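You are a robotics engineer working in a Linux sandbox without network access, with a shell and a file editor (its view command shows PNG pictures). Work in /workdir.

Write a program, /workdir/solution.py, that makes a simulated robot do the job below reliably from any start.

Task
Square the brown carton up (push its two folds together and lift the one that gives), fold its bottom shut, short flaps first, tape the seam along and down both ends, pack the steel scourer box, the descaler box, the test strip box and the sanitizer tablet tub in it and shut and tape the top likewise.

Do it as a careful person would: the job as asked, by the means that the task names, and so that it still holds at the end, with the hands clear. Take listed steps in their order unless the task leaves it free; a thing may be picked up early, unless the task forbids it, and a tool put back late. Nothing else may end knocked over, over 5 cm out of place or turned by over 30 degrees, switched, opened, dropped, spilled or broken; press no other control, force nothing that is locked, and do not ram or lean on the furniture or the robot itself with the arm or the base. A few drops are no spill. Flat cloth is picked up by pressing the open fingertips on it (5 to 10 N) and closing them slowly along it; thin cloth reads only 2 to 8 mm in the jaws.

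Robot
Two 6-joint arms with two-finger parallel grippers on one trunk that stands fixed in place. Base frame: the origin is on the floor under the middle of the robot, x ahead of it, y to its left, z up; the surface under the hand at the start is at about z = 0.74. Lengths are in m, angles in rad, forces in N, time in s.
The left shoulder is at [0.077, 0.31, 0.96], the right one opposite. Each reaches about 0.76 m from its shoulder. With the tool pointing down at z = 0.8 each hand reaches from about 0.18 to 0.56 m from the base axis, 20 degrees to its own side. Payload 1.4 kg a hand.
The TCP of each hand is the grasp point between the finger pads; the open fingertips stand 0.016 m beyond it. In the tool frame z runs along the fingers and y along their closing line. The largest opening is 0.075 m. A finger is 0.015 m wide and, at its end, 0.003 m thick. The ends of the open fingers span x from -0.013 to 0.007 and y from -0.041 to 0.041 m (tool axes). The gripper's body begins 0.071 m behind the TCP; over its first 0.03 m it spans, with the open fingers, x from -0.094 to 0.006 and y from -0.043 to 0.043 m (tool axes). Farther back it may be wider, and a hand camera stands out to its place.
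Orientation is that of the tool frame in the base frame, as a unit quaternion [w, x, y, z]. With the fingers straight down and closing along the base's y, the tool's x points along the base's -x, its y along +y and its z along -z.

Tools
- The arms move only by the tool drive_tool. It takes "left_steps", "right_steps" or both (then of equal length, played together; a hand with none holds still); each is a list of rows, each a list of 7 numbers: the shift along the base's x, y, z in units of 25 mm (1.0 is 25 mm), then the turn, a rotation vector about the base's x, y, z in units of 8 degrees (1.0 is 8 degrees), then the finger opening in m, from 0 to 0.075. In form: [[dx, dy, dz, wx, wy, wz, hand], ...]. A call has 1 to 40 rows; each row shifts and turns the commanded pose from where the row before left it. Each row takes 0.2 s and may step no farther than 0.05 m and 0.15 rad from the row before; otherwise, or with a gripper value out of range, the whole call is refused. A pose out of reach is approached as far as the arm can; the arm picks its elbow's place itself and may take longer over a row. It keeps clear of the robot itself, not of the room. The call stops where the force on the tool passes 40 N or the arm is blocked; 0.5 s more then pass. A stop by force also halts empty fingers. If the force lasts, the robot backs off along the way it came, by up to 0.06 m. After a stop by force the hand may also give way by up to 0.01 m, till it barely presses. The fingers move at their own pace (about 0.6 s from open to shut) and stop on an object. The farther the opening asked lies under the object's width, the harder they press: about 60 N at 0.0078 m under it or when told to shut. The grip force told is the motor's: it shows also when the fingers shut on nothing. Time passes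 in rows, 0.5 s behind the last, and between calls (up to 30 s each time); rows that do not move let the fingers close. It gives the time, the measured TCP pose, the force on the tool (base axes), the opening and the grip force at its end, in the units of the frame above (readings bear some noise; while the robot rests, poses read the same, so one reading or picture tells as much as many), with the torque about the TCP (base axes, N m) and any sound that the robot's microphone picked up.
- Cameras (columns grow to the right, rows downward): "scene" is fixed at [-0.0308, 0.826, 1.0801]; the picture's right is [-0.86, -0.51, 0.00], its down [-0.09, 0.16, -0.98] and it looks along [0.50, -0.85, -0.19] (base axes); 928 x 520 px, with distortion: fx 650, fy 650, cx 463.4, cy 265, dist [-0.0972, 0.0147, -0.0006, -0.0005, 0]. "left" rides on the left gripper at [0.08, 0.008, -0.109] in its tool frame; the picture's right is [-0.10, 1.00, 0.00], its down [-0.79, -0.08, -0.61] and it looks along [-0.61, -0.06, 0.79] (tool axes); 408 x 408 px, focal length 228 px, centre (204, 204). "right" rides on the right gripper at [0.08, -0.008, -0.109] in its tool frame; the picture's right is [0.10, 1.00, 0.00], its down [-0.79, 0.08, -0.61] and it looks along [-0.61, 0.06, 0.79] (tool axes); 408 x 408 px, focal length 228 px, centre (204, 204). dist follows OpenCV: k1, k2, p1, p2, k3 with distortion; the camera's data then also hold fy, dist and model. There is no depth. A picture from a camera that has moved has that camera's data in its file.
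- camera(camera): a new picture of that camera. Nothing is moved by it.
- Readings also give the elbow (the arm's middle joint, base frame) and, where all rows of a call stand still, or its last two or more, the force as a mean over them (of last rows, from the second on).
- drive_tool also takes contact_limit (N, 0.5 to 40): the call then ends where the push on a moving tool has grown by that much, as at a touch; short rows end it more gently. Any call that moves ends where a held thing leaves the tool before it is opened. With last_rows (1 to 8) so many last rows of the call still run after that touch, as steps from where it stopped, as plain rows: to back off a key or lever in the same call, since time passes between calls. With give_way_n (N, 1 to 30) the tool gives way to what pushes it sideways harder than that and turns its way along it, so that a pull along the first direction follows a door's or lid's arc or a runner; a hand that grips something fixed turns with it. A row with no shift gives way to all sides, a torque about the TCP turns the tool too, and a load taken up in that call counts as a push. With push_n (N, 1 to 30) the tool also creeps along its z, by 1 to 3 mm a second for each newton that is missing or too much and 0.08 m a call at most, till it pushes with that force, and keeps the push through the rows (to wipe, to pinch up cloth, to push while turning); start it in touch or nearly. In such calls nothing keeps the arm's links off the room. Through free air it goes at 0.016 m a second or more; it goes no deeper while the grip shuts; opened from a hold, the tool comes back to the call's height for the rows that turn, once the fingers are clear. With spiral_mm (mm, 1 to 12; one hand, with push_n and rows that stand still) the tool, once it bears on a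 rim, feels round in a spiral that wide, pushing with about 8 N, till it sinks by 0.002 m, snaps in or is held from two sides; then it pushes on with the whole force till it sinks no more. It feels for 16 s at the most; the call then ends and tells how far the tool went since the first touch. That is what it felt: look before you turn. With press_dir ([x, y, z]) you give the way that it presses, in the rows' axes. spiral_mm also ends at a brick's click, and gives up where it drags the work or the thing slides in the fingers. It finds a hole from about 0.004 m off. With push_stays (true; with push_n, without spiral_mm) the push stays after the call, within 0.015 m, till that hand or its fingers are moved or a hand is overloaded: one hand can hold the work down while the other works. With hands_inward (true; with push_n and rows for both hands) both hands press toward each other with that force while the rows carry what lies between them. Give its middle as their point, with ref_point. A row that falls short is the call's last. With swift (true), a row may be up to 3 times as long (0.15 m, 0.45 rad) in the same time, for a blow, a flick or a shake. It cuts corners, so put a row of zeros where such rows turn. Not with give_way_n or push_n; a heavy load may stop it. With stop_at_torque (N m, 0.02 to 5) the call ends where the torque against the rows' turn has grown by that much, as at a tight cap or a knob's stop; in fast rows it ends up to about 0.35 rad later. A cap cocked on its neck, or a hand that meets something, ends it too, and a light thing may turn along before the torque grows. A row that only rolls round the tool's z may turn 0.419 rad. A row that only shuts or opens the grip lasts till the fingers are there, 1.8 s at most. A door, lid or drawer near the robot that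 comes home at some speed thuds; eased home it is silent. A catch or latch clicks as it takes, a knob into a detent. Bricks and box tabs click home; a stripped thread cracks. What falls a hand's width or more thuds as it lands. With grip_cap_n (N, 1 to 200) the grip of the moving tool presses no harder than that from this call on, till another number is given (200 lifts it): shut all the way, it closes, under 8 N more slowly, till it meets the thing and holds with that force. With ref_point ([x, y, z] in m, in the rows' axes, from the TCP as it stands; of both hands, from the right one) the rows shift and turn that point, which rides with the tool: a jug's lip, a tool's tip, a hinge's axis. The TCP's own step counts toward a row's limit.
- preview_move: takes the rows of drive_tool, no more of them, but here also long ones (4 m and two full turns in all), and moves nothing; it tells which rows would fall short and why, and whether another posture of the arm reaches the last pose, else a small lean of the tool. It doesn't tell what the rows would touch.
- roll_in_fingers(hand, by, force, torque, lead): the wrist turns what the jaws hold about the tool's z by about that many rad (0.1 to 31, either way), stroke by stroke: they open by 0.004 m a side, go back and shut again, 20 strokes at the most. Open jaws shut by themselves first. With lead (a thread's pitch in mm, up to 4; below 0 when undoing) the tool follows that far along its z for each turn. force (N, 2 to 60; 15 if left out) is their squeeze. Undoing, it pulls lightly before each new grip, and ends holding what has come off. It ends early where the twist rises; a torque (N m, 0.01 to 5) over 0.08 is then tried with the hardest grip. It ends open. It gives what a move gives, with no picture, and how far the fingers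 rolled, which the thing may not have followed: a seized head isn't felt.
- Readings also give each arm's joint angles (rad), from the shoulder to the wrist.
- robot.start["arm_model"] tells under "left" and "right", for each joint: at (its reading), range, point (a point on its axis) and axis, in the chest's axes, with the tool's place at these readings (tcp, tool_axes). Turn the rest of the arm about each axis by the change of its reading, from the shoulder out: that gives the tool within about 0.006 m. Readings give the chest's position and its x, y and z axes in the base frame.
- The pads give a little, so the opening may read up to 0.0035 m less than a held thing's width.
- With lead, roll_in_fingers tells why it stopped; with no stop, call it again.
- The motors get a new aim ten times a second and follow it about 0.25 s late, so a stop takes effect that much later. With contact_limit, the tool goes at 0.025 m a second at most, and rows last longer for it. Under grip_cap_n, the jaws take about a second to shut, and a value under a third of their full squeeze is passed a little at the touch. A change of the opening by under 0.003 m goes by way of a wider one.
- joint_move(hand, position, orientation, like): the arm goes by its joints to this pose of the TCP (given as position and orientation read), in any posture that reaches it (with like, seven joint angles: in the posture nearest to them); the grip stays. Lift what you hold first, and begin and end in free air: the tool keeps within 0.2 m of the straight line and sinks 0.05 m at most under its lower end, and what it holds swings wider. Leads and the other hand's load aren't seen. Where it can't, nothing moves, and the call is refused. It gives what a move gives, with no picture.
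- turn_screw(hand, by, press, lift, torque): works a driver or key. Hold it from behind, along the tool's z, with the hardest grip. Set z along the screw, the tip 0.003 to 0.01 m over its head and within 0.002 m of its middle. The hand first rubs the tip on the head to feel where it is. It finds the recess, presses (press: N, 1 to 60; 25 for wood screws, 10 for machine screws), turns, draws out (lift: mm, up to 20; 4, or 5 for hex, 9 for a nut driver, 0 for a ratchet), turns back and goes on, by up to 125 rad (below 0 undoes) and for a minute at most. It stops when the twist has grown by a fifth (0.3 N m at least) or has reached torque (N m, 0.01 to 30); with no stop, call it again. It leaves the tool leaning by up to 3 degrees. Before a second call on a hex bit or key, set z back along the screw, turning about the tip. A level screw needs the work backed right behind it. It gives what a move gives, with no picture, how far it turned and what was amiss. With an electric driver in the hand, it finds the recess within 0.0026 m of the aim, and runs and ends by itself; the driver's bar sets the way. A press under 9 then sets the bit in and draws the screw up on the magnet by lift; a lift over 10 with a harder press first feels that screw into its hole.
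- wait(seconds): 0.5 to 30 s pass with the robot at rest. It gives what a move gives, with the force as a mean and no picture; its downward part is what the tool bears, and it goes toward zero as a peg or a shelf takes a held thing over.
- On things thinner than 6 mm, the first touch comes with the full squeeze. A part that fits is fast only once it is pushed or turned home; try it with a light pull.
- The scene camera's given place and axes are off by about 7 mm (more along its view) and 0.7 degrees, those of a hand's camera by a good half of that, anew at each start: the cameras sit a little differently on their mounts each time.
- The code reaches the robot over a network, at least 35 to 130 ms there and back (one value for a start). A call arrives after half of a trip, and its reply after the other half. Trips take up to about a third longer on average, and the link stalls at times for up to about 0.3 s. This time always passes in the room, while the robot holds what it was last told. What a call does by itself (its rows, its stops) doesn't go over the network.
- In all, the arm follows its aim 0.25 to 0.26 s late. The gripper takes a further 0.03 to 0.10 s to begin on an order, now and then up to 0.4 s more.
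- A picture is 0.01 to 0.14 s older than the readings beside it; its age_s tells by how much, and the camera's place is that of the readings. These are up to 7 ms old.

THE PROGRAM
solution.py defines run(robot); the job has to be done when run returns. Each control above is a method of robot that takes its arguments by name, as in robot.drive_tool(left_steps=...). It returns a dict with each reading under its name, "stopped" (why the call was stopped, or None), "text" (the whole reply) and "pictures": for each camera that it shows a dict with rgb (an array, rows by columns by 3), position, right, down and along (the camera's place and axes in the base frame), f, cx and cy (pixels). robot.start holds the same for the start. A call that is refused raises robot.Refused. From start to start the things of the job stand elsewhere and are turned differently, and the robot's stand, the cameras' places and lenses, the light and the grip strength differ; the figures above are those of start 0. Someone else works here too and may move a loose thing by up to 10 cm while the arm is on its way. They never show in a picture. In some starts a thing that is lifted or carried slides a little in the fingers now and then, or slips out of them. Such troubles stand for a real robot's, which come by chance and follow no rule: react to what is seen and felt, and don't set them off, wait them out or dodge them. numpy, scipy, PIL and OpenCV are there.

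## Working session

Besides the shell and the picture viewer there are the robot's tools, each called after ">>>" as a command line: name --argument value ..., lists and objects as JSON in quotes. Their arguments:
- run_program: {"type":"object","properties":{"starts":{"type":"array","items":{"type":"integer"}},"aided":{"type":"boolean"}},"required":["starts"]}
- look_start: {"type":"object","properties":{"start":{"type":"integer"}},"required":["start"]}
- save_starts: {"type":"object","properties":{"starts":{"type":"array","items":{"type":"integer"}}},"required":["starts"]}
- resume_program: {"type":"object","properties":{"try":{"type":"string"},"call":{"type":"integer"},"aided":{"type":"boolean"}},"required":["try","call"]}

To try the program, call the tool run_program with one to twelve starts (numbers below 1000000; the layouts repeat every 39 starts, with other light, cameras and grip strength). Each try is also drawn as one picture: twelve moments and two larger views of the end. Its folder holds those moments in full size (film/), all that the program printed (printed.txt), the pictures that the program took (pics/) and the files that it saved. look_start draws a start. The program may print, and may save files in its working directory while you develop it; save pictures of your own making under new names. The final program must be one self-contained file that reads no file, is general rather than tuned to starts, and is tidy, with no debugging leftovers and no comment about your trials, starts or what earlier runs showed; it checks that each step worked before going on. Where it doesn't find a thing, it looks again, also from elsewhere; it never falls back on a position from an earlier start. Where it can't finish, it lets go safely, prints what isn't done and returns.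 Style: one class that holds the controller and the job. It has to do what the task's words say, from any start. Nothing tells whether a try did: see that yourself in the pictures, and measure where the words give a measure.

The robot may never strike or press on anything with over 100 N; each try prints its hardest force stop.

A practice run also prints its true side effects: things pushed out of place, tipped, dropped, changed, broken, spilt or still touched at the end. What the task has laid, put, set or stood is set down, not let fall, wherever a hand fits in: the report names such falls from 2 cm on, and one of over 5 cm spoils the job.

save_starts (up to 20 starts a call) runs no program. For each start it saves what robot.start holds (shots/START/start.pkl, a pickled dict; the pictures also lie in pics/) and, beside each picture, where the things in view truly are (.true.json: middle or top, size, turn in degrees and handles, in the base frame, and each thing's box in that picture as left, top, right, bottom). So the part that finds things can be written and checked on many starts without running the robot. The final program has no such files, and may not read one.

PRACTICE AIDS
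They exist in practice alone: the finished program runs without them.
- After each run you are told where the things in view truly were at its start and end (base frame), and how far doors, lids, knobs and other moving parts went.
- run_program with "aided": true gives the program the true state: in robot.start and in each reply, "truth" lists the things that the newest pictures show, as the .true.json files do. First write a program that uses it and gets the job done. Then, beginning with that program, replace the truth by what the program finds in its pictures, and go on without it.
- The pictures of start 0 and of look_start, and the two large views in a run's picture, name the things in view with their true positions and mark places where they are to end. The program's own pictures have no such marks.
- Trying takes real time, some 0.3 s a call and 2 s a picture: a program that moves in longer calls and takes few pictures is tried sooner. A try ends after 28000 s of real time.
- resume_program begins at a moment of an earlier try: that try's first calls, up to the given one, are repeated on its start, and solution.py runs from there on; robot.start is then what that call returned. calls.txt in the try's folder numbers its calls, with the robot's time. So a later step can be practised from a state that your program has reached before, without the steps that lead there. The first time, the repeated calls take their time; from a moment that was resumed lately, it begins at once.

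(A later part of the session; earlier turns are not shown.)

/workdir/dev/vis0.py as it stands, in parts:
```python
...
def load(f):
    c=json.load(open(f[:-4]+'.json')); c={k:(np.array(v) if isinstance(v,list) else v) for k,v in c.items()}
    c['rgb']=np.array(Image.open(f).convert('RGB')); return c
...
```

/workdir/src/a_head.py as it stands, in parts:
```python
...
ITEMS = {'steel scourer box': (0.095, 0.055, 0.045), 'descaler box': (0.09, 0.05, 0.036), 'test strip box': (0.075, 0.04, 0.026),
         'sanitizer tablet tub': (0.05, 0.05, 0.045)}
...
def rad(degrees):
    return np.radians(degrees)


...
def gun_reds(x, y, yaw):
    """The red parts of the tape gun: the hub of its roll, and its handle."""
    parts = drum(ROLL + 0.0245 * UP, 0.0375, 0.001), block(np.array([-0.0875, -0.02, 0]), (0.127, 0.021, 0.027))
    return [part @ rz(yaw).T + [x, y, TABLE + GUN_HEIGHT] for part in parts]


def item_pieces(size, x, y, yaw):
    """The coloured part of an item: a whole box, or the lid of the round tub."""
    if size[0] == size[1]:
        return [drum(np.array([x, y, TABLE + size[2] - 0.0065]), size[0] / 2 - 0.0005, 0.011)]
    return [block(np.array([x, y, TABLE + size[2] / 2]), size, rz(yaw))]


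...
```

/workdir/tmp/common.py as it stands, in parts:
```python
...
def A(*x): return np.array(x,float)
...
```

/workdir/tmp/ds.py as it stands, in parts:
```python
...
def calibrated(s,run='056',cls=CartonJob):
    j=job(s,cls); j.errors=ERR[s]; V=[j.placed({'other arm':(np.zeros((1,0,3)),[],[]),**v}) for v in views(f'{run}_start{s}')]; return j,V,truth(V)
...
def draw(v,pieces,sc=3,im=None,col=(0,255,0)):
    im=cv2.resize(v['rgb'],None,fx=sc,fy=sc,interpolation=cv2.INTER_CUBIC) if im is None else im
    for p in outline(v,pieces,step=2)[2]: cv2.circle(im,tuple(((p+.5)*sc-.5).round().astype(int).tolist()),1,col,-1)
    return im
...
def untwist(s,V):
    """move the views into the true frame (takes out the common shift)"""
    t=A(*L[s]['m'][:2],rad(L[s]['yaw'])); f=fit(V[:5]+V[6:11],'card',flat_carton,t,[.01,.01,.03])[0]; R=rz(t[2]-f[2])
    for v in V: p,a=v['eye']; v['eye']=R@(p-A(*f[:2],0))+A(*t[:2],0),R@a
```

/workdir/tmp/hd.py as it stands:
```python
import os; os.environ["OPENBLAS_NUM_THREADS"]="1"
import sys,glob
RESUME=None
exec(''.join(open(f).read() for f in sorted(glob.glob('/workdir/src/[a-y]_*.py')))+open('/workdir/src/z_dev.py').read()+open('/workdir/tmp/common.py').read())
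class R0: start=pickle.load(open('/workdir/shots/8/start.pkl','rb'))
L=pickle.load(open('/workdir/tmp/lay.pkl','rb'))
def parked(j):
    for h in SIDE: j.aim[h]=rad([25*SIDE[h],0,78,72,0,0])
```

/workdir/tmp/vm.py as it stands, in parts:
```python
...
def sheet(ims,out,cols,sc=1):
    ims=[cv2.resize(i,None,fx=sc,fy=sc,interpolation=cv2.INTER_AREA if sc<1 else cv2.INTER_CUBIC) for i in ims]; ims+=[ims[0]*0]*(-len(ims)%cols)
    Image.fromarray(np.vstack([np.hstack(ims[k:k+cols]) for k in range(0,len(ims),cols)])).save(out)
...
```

```bash
cd /workdir && python3 - <<'E'
import pickle,numpy as np
L=pickle.load(open('tmp/lay.pkl','rb'))
for s in range(39):
    T=L[s]
    def f(n):
        if n not in T or 'centre' not in T[n]: return '      -       '
        t=T[n]; return '%4.2f %5.2f %4d'%(t['centre'][0],t['centre'][1],t.get('yaw',0))
    print('%2d'%s,'%4.2f %5.2f %4d'%(*T['m'][:2],T['yaw']),'|','|'.join(f(n) for n in ('steel scourer box','descaler box','test strip box','sanitizer tablet tub','red tape gun','blue tea towel')))
print(L[8]['blue tea towel'])
E
python3 tmp/per1.py 2>&1 | head -60
```

```text
 0 0.49 -0.20  -90 | 0.34  0.09  -90|0.61  0.11  -96|0.47  0.09  -38|0.71  0.07    6|      -       |0.48  0.35    0
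 1 0.37 -0.21  -77 | 0.24  0.11   82|0.41  0.08  177|0.38  0.17  -10|0.57  0.07  130|0.40 -0.48    1|0.38  0.35    0
 2 0.36 -0.25  -89 | 0.23  0.02  179|0.35  0.03  177|0.51  0.14   -4|0.46  0.03  116|      -       |0.33  0.30    0
 3 0.34 -0.25  -90 | 0.19  0.04  178|0.37  0.01  173|0.31  0.12  -51|0.53  0.10  -16|0.35 -0.54    0|0.33  0.30    0
 4 0.35 -0.23  -75 | 0.34  0.06  -89|0.47  0.08   40|0.35  0.15    7|0.65  0.02   12|      -       |0.38  0.35    0
 5 0.46 -0.07 -111 | 0.35  0.25  -80|0.56  0.27   30|0.44  0.22  -99|0.75  0.15  171|      -       |0.48  0.45    0
 6 0.50 -0.26 -101 | 0.30  0.07  -54|0.50  0.05  115|0.40  0.02   85|0.66  0.04  142|      -       |0.43  0.25    0
 7 0.47 -0.15  -73 | 0.31  0.15   62|0.52  0.12  162|0.41  0.13  142|0.68  0.06   50|      -       |0.43  0.35    0
 8 0.39 -0.25  -90 | 0.26  0.02  106|0.45  0.03 -130|0.32  0.12  -21|0.56  0.03 -147|0.40 -0.54    0|0.38  0.30    0
 9 0.47 -0.21  -93 | 0.33  0.11  102|0.71  0.03  -22|0.43  0.11  174|0.57  0.12  -48|      -       |0.43  0.35    0
10 0.40 -0.26  -77 | 0.28  0.07  -42|0.65  0.04 -126|0.39  0.06   65|0.53  0.01   95|0.42 -0.53    8|0.38  0.30    0
11 0.47 -0.15  -95 | 0.38  0.16   97|0.58  0.14  -84|0.46  0.14   97|0.66  0.14    7|      -       |0.48  0.40    0
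12 0.52  0.21  -42 | 0.22  0.34   13|0.39  0.51   61|0.30  0.45  -29|0.52  0.51  132|      -       |0.13  0.62    0
13 0.38 -0.27  -74 | 0.35  0.13  -85|0.54  0.03  -72|0.36  0.03  152|0.71  0.07   91|0.52 -0.52   -8|0.43  0.30    0
14 0.31 -0.28 -112 | 0.21  0.10   92|0.54 -0.01 -128|0.30  0.12   84|0.31 -0.00   -3|0.38 -0.53   -7|0.33  0.30    0
15 0.40 -0.16  -78 | 0.32  0.16   12|0.55  0.16  -76|0.47  0.13 -100|0.67  0.18   74|      -       |0.43  0.40    0
16 0.48 -0.17  -83 | 0.26 -0.06   60|0.63  0.11    1|0.27  0.12  153|0.53  0.15   75|0.47 -0.45    5|0.38  0.35    0
17 0.34 -0.20  -90 | 0.21  0.15 -105|0.41  0.14 -129|0.30  0.05  168|0.51  0.07  114|0.35 -0.49    0|0.33  0.35    0
18 0.44 -0.20  -90 | 0.30  0.08   -1|0.59  0.14    5|0.41  0.06  -17|0.41  0.14  -43|      -       |0.43  0.35    0
19 0.44 -0.15  -70 | 0.32  0.13 -169|0.45  0.16  -52|0.55  0.15   81|0.65  0.14    1|      -       |      -       
20 0.49 -0.21 -123 | 0.30  0.05  -60|0.53  0.09  -82|0.42  0.09    9|0.65  0.08 -148|      -       |0.43  0.35    0
21 0.43 -0.15  -76 | 0.29  0.14   23|0.40  0.15   98|0.50  0.15  -51|0.63  0.13  -74|      -       |      -       
22 0.29 -0.16  -77 | 0.20  0.16 -106|0.45  0.14 -146|0.35  0.23  -98|0.55  0.14   12|      -       |0.33  0.40    0
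23 0.38 -0.22  -79 | 0.32  0.07    4|0.52  0.10  -98|0.42  0.12  -82|0.61  0.07   38|      -       |0.43  0.35    0
24 0.37 -0.15  -88 | 0.24  0.13  -89|0.41  0.13 -108|0.31  0.24  -42|0.52  0.14 -122|0.40 -0.42   -1|0.38  0.40    0
25 0.32 -0.09  -81 | 0.28  0.21  102|0.64  0.21   98|0.37  0.24  -56|0.50  0.18  -10|0.41 -0.38   -3|0.38  0.45    0
26 0.39 -0.25  -90 | 0.27  0.09  118|0.45  0.06  -88|0.61  0.01   98|0.53  0.04   27|      -       |0.38  0.30    0
27 0.44 -0.30  -90 | 0.30  0.07  175|0.43  0.03  159|0.63 -0.08  -92|0.54 -0.05 -108|0.45 -0.59    0|0.43  0.25    0
28 0.36 -0.21 -111 | 0.27  0.10  -88|0.46  0.08  -89|0.35  0.15  -77|0.56  0.07  158|      -       |0.38  0.35    0
29 0.50 -0.22 -124 | 0.35  0.10  107|0.57  0.10 -128|0.47  0.09 -123|0.71  0.05 -125|      -       |0.48  0.35    0
30 0.38 -0.16  -74 | 0.25  0.15  -78|0.45  0.11  -17|0.33  0.16  104|0.57  0.17 -141|      -       |0.38  0.40    0
31 0.37 -0.19  -71 | 0.25  0.10  -79|0.57  0.13  -99|0.37  0.12  144|0.47  0.13   78|      -       |0.33  0.35    0
32 0.36 -0.23  -65 | 0.24  0.04  -86|0.48  0.04  -20|0.36  0.09   67|0.63  0.04  -92|      -       |0.38  0.30    0
33 0.39 -0.25  -90 | 0.27  0.10  -12|0.61  0.00  -97|0.30 -0.01   -1|0.51  0.02  163|0.40 -0.54    0|0.38  0.30    0
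34 0.44 -0.30  -90 | 0.43  0.07  -10|0.53 -0.03   45|0.41 -0.04   -2|0.67 -0.03  120|      -       |0.43  0.25    0
35 0.30 -0.19  -88 | 0.31  0.16  -58|0.54  0.13 -172|0.40  0.10   86|0.57  0.03  -73|      -       |      -       
36 0.39 -0.23  -77 | 0.34  0.03  -14|0.45  0.07  -79|0.36  0.14  100|0.61 -0.02   17|      -       |0.43  0.35    0
37 0.44 -0.10  -66 | 0.34  0.20   70|0.49  0.20  -79|0.41  0.21  -94|0.58  0.11  119|      -       |      -       
38 0.46 -0.25  -96 | 0.25  0.10 -113|0.45  0.10  -10|0.36  0.06  -94|0.46  0.02 -149|      -       |0.38  0.30    0
{'name': 'blue tea towel', 'centre': [0.382, 0.302, 0.764], 'corners': [[0.362, 0.2, 0.742], [0.499, 0.216, 0.745], [0.518, 0.381, 0.742], [0.284, 0.382, 0.741]], 'top_z': 0.84, 'own_corners': [[0.32, 0.398, 0.742], [0.338, 0.267, 0.741], [0.362, 0.2, 0.742], [0.518, 0.381, 0.742]], 'lies_open': 0.27, 'box': [289, 90, 408, 220]}
0 edge 0.290 (-0.192) leaf [ 0.744 -0.206]  0.6s gun [3. 6. 1.] gun [-1. -2.  1.] 0.3s
   stee [-6.  0.] 0    desc none   test [-5.  3.] 0    sani [-134. -583.]   0.7s
   stee [-8.  1.] 0    desc [-10.   5.] 1    test [-8.  4.] 1    sani [-9.  7.]   0.2s
   stee [-7.  2.] 1    desc [-6. 11.] 2    test [-6.  8.] 3    sani [-3. 15.]   0.4s
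5 edge 0.290 (-0.192) leaf [ 0.708 -0.214]  0.6s gun [2. 1. 0.] gun [ 3. -5. -1.] 0.3s
   stee none   desc none   test [-1. -0.] 0    sani [6. 6.]   0.5s
   stee none   desc [-8.  6.] -2    test [-7.  6.] 1    sani none 0.2s
   stee none   desc [-3.  3.] 6    test [-1.  6.] -1    sani [0. 9.]   0.3s
10 edge 0.195 (-0.187) leaf [ 0.635 -0.256] [ 0.636 -0.254] 0.6s gun [2. 2. 0.] gun [-1. -2. -0.] 0.4s
   stee none   desc none   test [-2.  1.] 0    sani [ -48. -564.]   0.8s
   stee none   desc [-7.  6.] 1    test [-3.  2.] 1    sani [-4.  5.]   0.2s
   stee [-1. -3.] 3    desc [4. 5.] 0    test none   sani [3. 7.]   0.3s
13 edge 0.240 (-0.192) leaf [ 0.648 -0.213] [ 0.65  -0.207] 0.5s gun [-0.  2. -0.] gun [ 0. -2. -1.] 0.4s
   stee none   desc none   test none   sani [-114. -647.]   0.7s
   stee [ 1. -4.] 1    desc [-0.  3.] 1    test [-4.  3.] 1 SIDE   sani [-8.  8.]   0.3s
   stee none   desc [ 1. -2.] 1    test [ 1. -3.] 1    sani [-320. -571.]   0.3s
14 edge 0.162 (-0.170) leaf [ 0.617 -0.327]  0.5s gun None gun None 0.3s
   stee none   desc none   test none   sani [ 0. -1.]   0.6s
   stee none   desc [-9.  7.] 0    test none   sani none 0.1s
   stee [-8.  8.] 2    desc [ 1. 14.] 0    test none   sani [ -49. -501.]   0.2s
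22 edge 0.162 (-0.170) leaf [ 0.575 -0.244] [ 0.575 -0.244] 0.5s gun [ 4.  2. -1.] gun [ 3. -1. -0.] 0.3s
   stee [ 1. -0.] -2    desc none   test none   sani [-126. -595.]   0.5s
   stee none   desc [-4.  6.] 1    test [-2.  5.] 1    sani [-6.  7.]   0.1s
   stee none   desc [ 3. 12.] 1    test [ 2. 12.] 5    sani [-159. -574.]   0.2s
25 edge 0.190 (-0.192) leaf [ 0.631 -0.084]  0.5s gun [-1.  2. -2.] gun [ 0. -3. -0.] 0.3s
   stee [2. 0.] -2    desc none   test none   sani [ -15. -624.]   0.5s
   stee none   desc [-10.   5.] -1    test [-3.  5.] -1    sani [-6.  5.]   0.2s
   stee [ 1. 15.] -1    desc [14. 27.] -1    test [ 3. 25.] -3    sani [ -54. -597.]   0.3s
29 edge 0.290 (-0.192) leaf [ 0.769 -0.271]  0.6s gun None gun None 0.3s
   stee none   desc none   test [-5.  2.] 1    sani [6. 5.]   0.7s
   stee [-6.  3.] 0    desc [-7.  4.] -1    test [-6.  4.] 1    sani [-8.  4.]   0.3s
   stee [-0. -2.] -1    desc [-1.  0.] 1    test [-1.  1.] 2    sani [1. 3.]   0.4s
32 edge 0.195 (-0.187) leaf [ 0.609 -0.283] [ 0.608 -0.28 ] 0.7s gun [-4.  5. -3.] gun [-1. -2. -1.] 0.4s
   stee [5. 3.] -2    desc [-0.  2.] -1    test [-21.  -6.] 89    sani [-153. -601.]   1.0s
   stee none   desc [-3.  5.] -1    test [-1.  5.] 0    sani [-7.  5.]   0.2s
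   stee [2. 3.] -1    desc [4. 3.] 0    test none   sani [7. 5.]   0.3s
37 edge 0.240 (-0.192) leaf [ 0.711 -0.   ]  0.6s gun [ 1.  1. -0.] gun [ 13. -18.  29.] 0.3s
   stee none   desc none   test none   sani [5. 4.]   0.5s
   stee [-7.  4.] 0    desc [-8.  6.] 2    test [-7.  5.] 1    sani [-8.  8.]   0.2s
   stee none   desc [-6.  3.] 0    test [-5.  2.] 1    sani [-5.  4.]   0.3s
```

```bash
cd /workdir && cat > tmp/t1.py <<'E'
exec(open('/workdir/tmp/ds.py').read())
ims=[]
for s in (14,29,37):
    j,V,T=calibrated(s); untwist(s,V); g=T['red tape gun']; print(s,g['centre'],g['yaw'],L[s]['m'],L[s]['yaw']); g=A(*g['centre'][:2],rad(g['yaw']))
    ims.append(np.ascontiguousarray(draw(V[5],gun_reds(*g),1)[::-1,::-1]))
for s in (5,10,14):
    j,V,T=calibrated(s); untwist(s,V); n='steel scourer box'; g=T[n]; g=A(*g['centre'][:2],rad(g['yaw']))
    ims.append(np.ascontiguousarray(draw(V[11],item_pieces(ITEMS[n],*g),1)[::-1,::-1]))
sheet(ims,'tmp/o.png',3)
E
python3 tmp/t1.py
```

```text
14 [0.384, -0.525, 0.769] -7.0 [ 0.3075 -0.2815] -112.0
29 [0.553, -0.482, 0.769] 4.0 [ 0.4989 -0.2194] -124.0
37 [0.438, -0.385, 0.769] 1.0 [ 0.4422 -0.0973] -66.0
```

View /workdir/tmp/o.png

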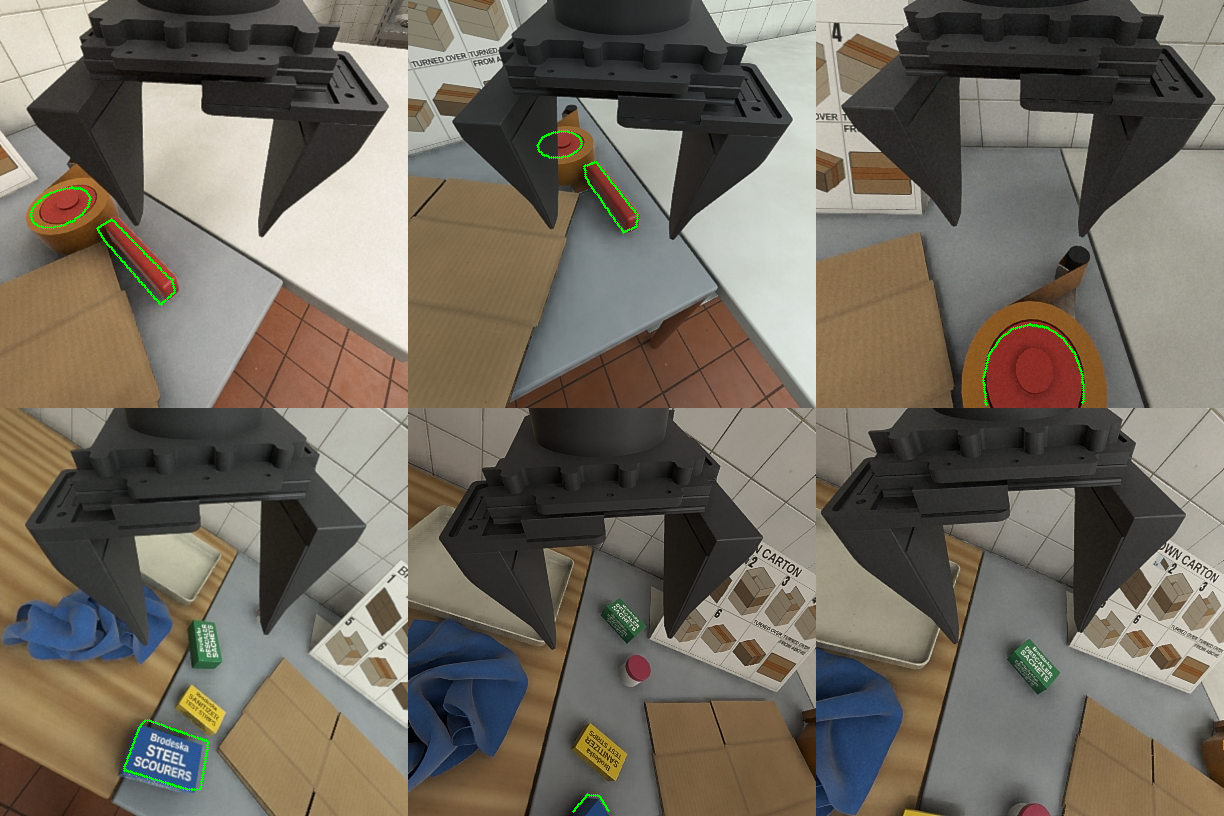

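```bash
cd /workdir && for r in 045 046 050; do echo "== $r"; sed -n '/^RESUME/,$p' runs/${r}_start8/solution.py | head -40; done; echo; cat runs/046_start8/printed.txt | cut -c1-220 | head -70; ls runs/046_start8 runs/046_start8/pics | head -60
```

```text
== 045
RESUME=('037_start8','longs')
def script(j):
    j.carton=dict(x=.399,y=-.235,yaw=rad(-73),roll=-np.pi,corner=np.pi/2,bottom=pairs(50,90),top=pairs(0,0)); j.note_carton()
    j.note_gun(A(.378,-.575,.769),rad(40)); spot=j.gun
    j.find_carton(); j.hold_flaps(); j.st('held','left',at=TIP); j.find_carton(); j.take_gun(TO_TAPE); j.tape_seam(); j.lift_left(); j.find_carton(); j.ck('tack')
    j.back_carton(); j.st('back','left',at=TIP); j.tape_end(); j.lift_left(); j.find_carton(); j.put_gun(*spot)
    c,u,v=j.carton_axes(); j.travel(right=dict(q=aimcam(j,'right',c+.1*u+.03*UP,c+.27*u+.15*UP-.1*v))); j.snap('right'); j.ck('half')
    j.turn_round(); j.ck('turned')
== 046
RESUME=('045_start8','turned')
def script(j):
    spot=j.gun; items(j); j.obstacles['leaflet']=[block(A(.769,-.245,.87),[.193,.42,.265])]
    j.park('left'); j.take_gun(TO_TAPE); j.tape_seam(); j.find_carton()
    j.back_carton(); j.tape_end(); j.lift_left(); j.put_gun(*spot); j.find_carton(); j.ck('taped')
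    for k in range(2): j.roll_over(); j.find_carton()
    j.park('left','right'); j.ck('upright')
== 050
RESUME=('046_start8','upright')
def script(j):
    platform(j); items(j); j.edge=.21; todo=list(ITEMS)
    for k in range(9):
        j.find_items(todo); n=j.pack_next(todo)
        if n: todo.remove(n); j.find_carton(); j.snap('scene',keys=[n])
        if not todo: break
    j.park('right'); j.ck('packed'); j.snap('scene',keys=list(ITEMS))
    j.fold_short_flaps(132); j.find_carton(); j.ck('shorts')
    j.fold_long_flaps(); j.park('right'); j.find_carton(); j.ck('longs')

  pic 152 
  gun [0.382, -0.576, 0.769] 40.0 expected (array([ 0.378, -0.575,  0.769]), np.float64(0.6981317007977318))
  >> 158  heard: rip
  >> 159  heard: rip
  >> 160  heard: rip
  >> 161  heard: rip
  >> 163  heard: snap
  pic 164 
  carton [ 0.3885 -0.252   0.881 ] -66 expected [ 0.388 -0.252] -66 {'left bottom': 97.1, 'front bottom': 90.4, 'back bottom': 90.2, 'right bottom': 92.5, 'left wall': 87.7, 'back wall': 92.3, 'right wall': 87.7}
  plan back_carton 5.42 -26.7 | 0.10 0.1s 
  >> 171  heard: rip
  >> 172  heard: rip, rip
  >> 175  heard: rip
  >> 176  heard: rip
  >> 178  heard: snap
  pic 186 
  carton [ 0.389 -0.252  0.881] -66 expected [ 0.388 -0.252] -66 {'right wall': 87.7, 'back bottom': 90.3, 'front bottom': 90.3, 'back wall': 92.3, 'left bottom': 97.1, 'left wall': 87.7}
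CK taped 186
  plan roll_over 31.2 50 29 -51.9 20.4 29.7 -42.6 12.9 | 0.04 1.2s 
  pic 193 
  carton [ 0.3845 -0.208   0.8285] -74 expected [ 0.39 -0.2 ] -74 {'left wall': 87.7, 'right wall': 87.7, 'left bottom': 95.4, 'back wall': 92.3, 'back bottom': 90.3, 'front bottom': 90.3}
  plan roll_over 29 41 28.6 -42.2 14.4 27.7 -42 17 | 0.45 1.3s 
  pic 200 
  carton [ 0.3715 -0.2085  0.797 ] -78 expected [ 0.39 -0.2 ] -74 {'left wall': 87.7, 'right wall': 87.7, 'left bottom': 93.8, 'right bottom': 90.4, 'back wall': 92.3}
CK upright 201
runs/046_start8:
calls.txt
ck_taped.pkl
ck_upright.pkl
film
film.png
pics
printed.txt
solution.py

runs/046_start8/pics:
192_scene.json
192_scene.png
194_scene.json
194_scene.png
195_right.json
195_right.png
208_scene.json
208_scene.png
232_scene.json
232_scene.png
239_scene.json
239_scene.png
246_scene.json
246_scene.png
```

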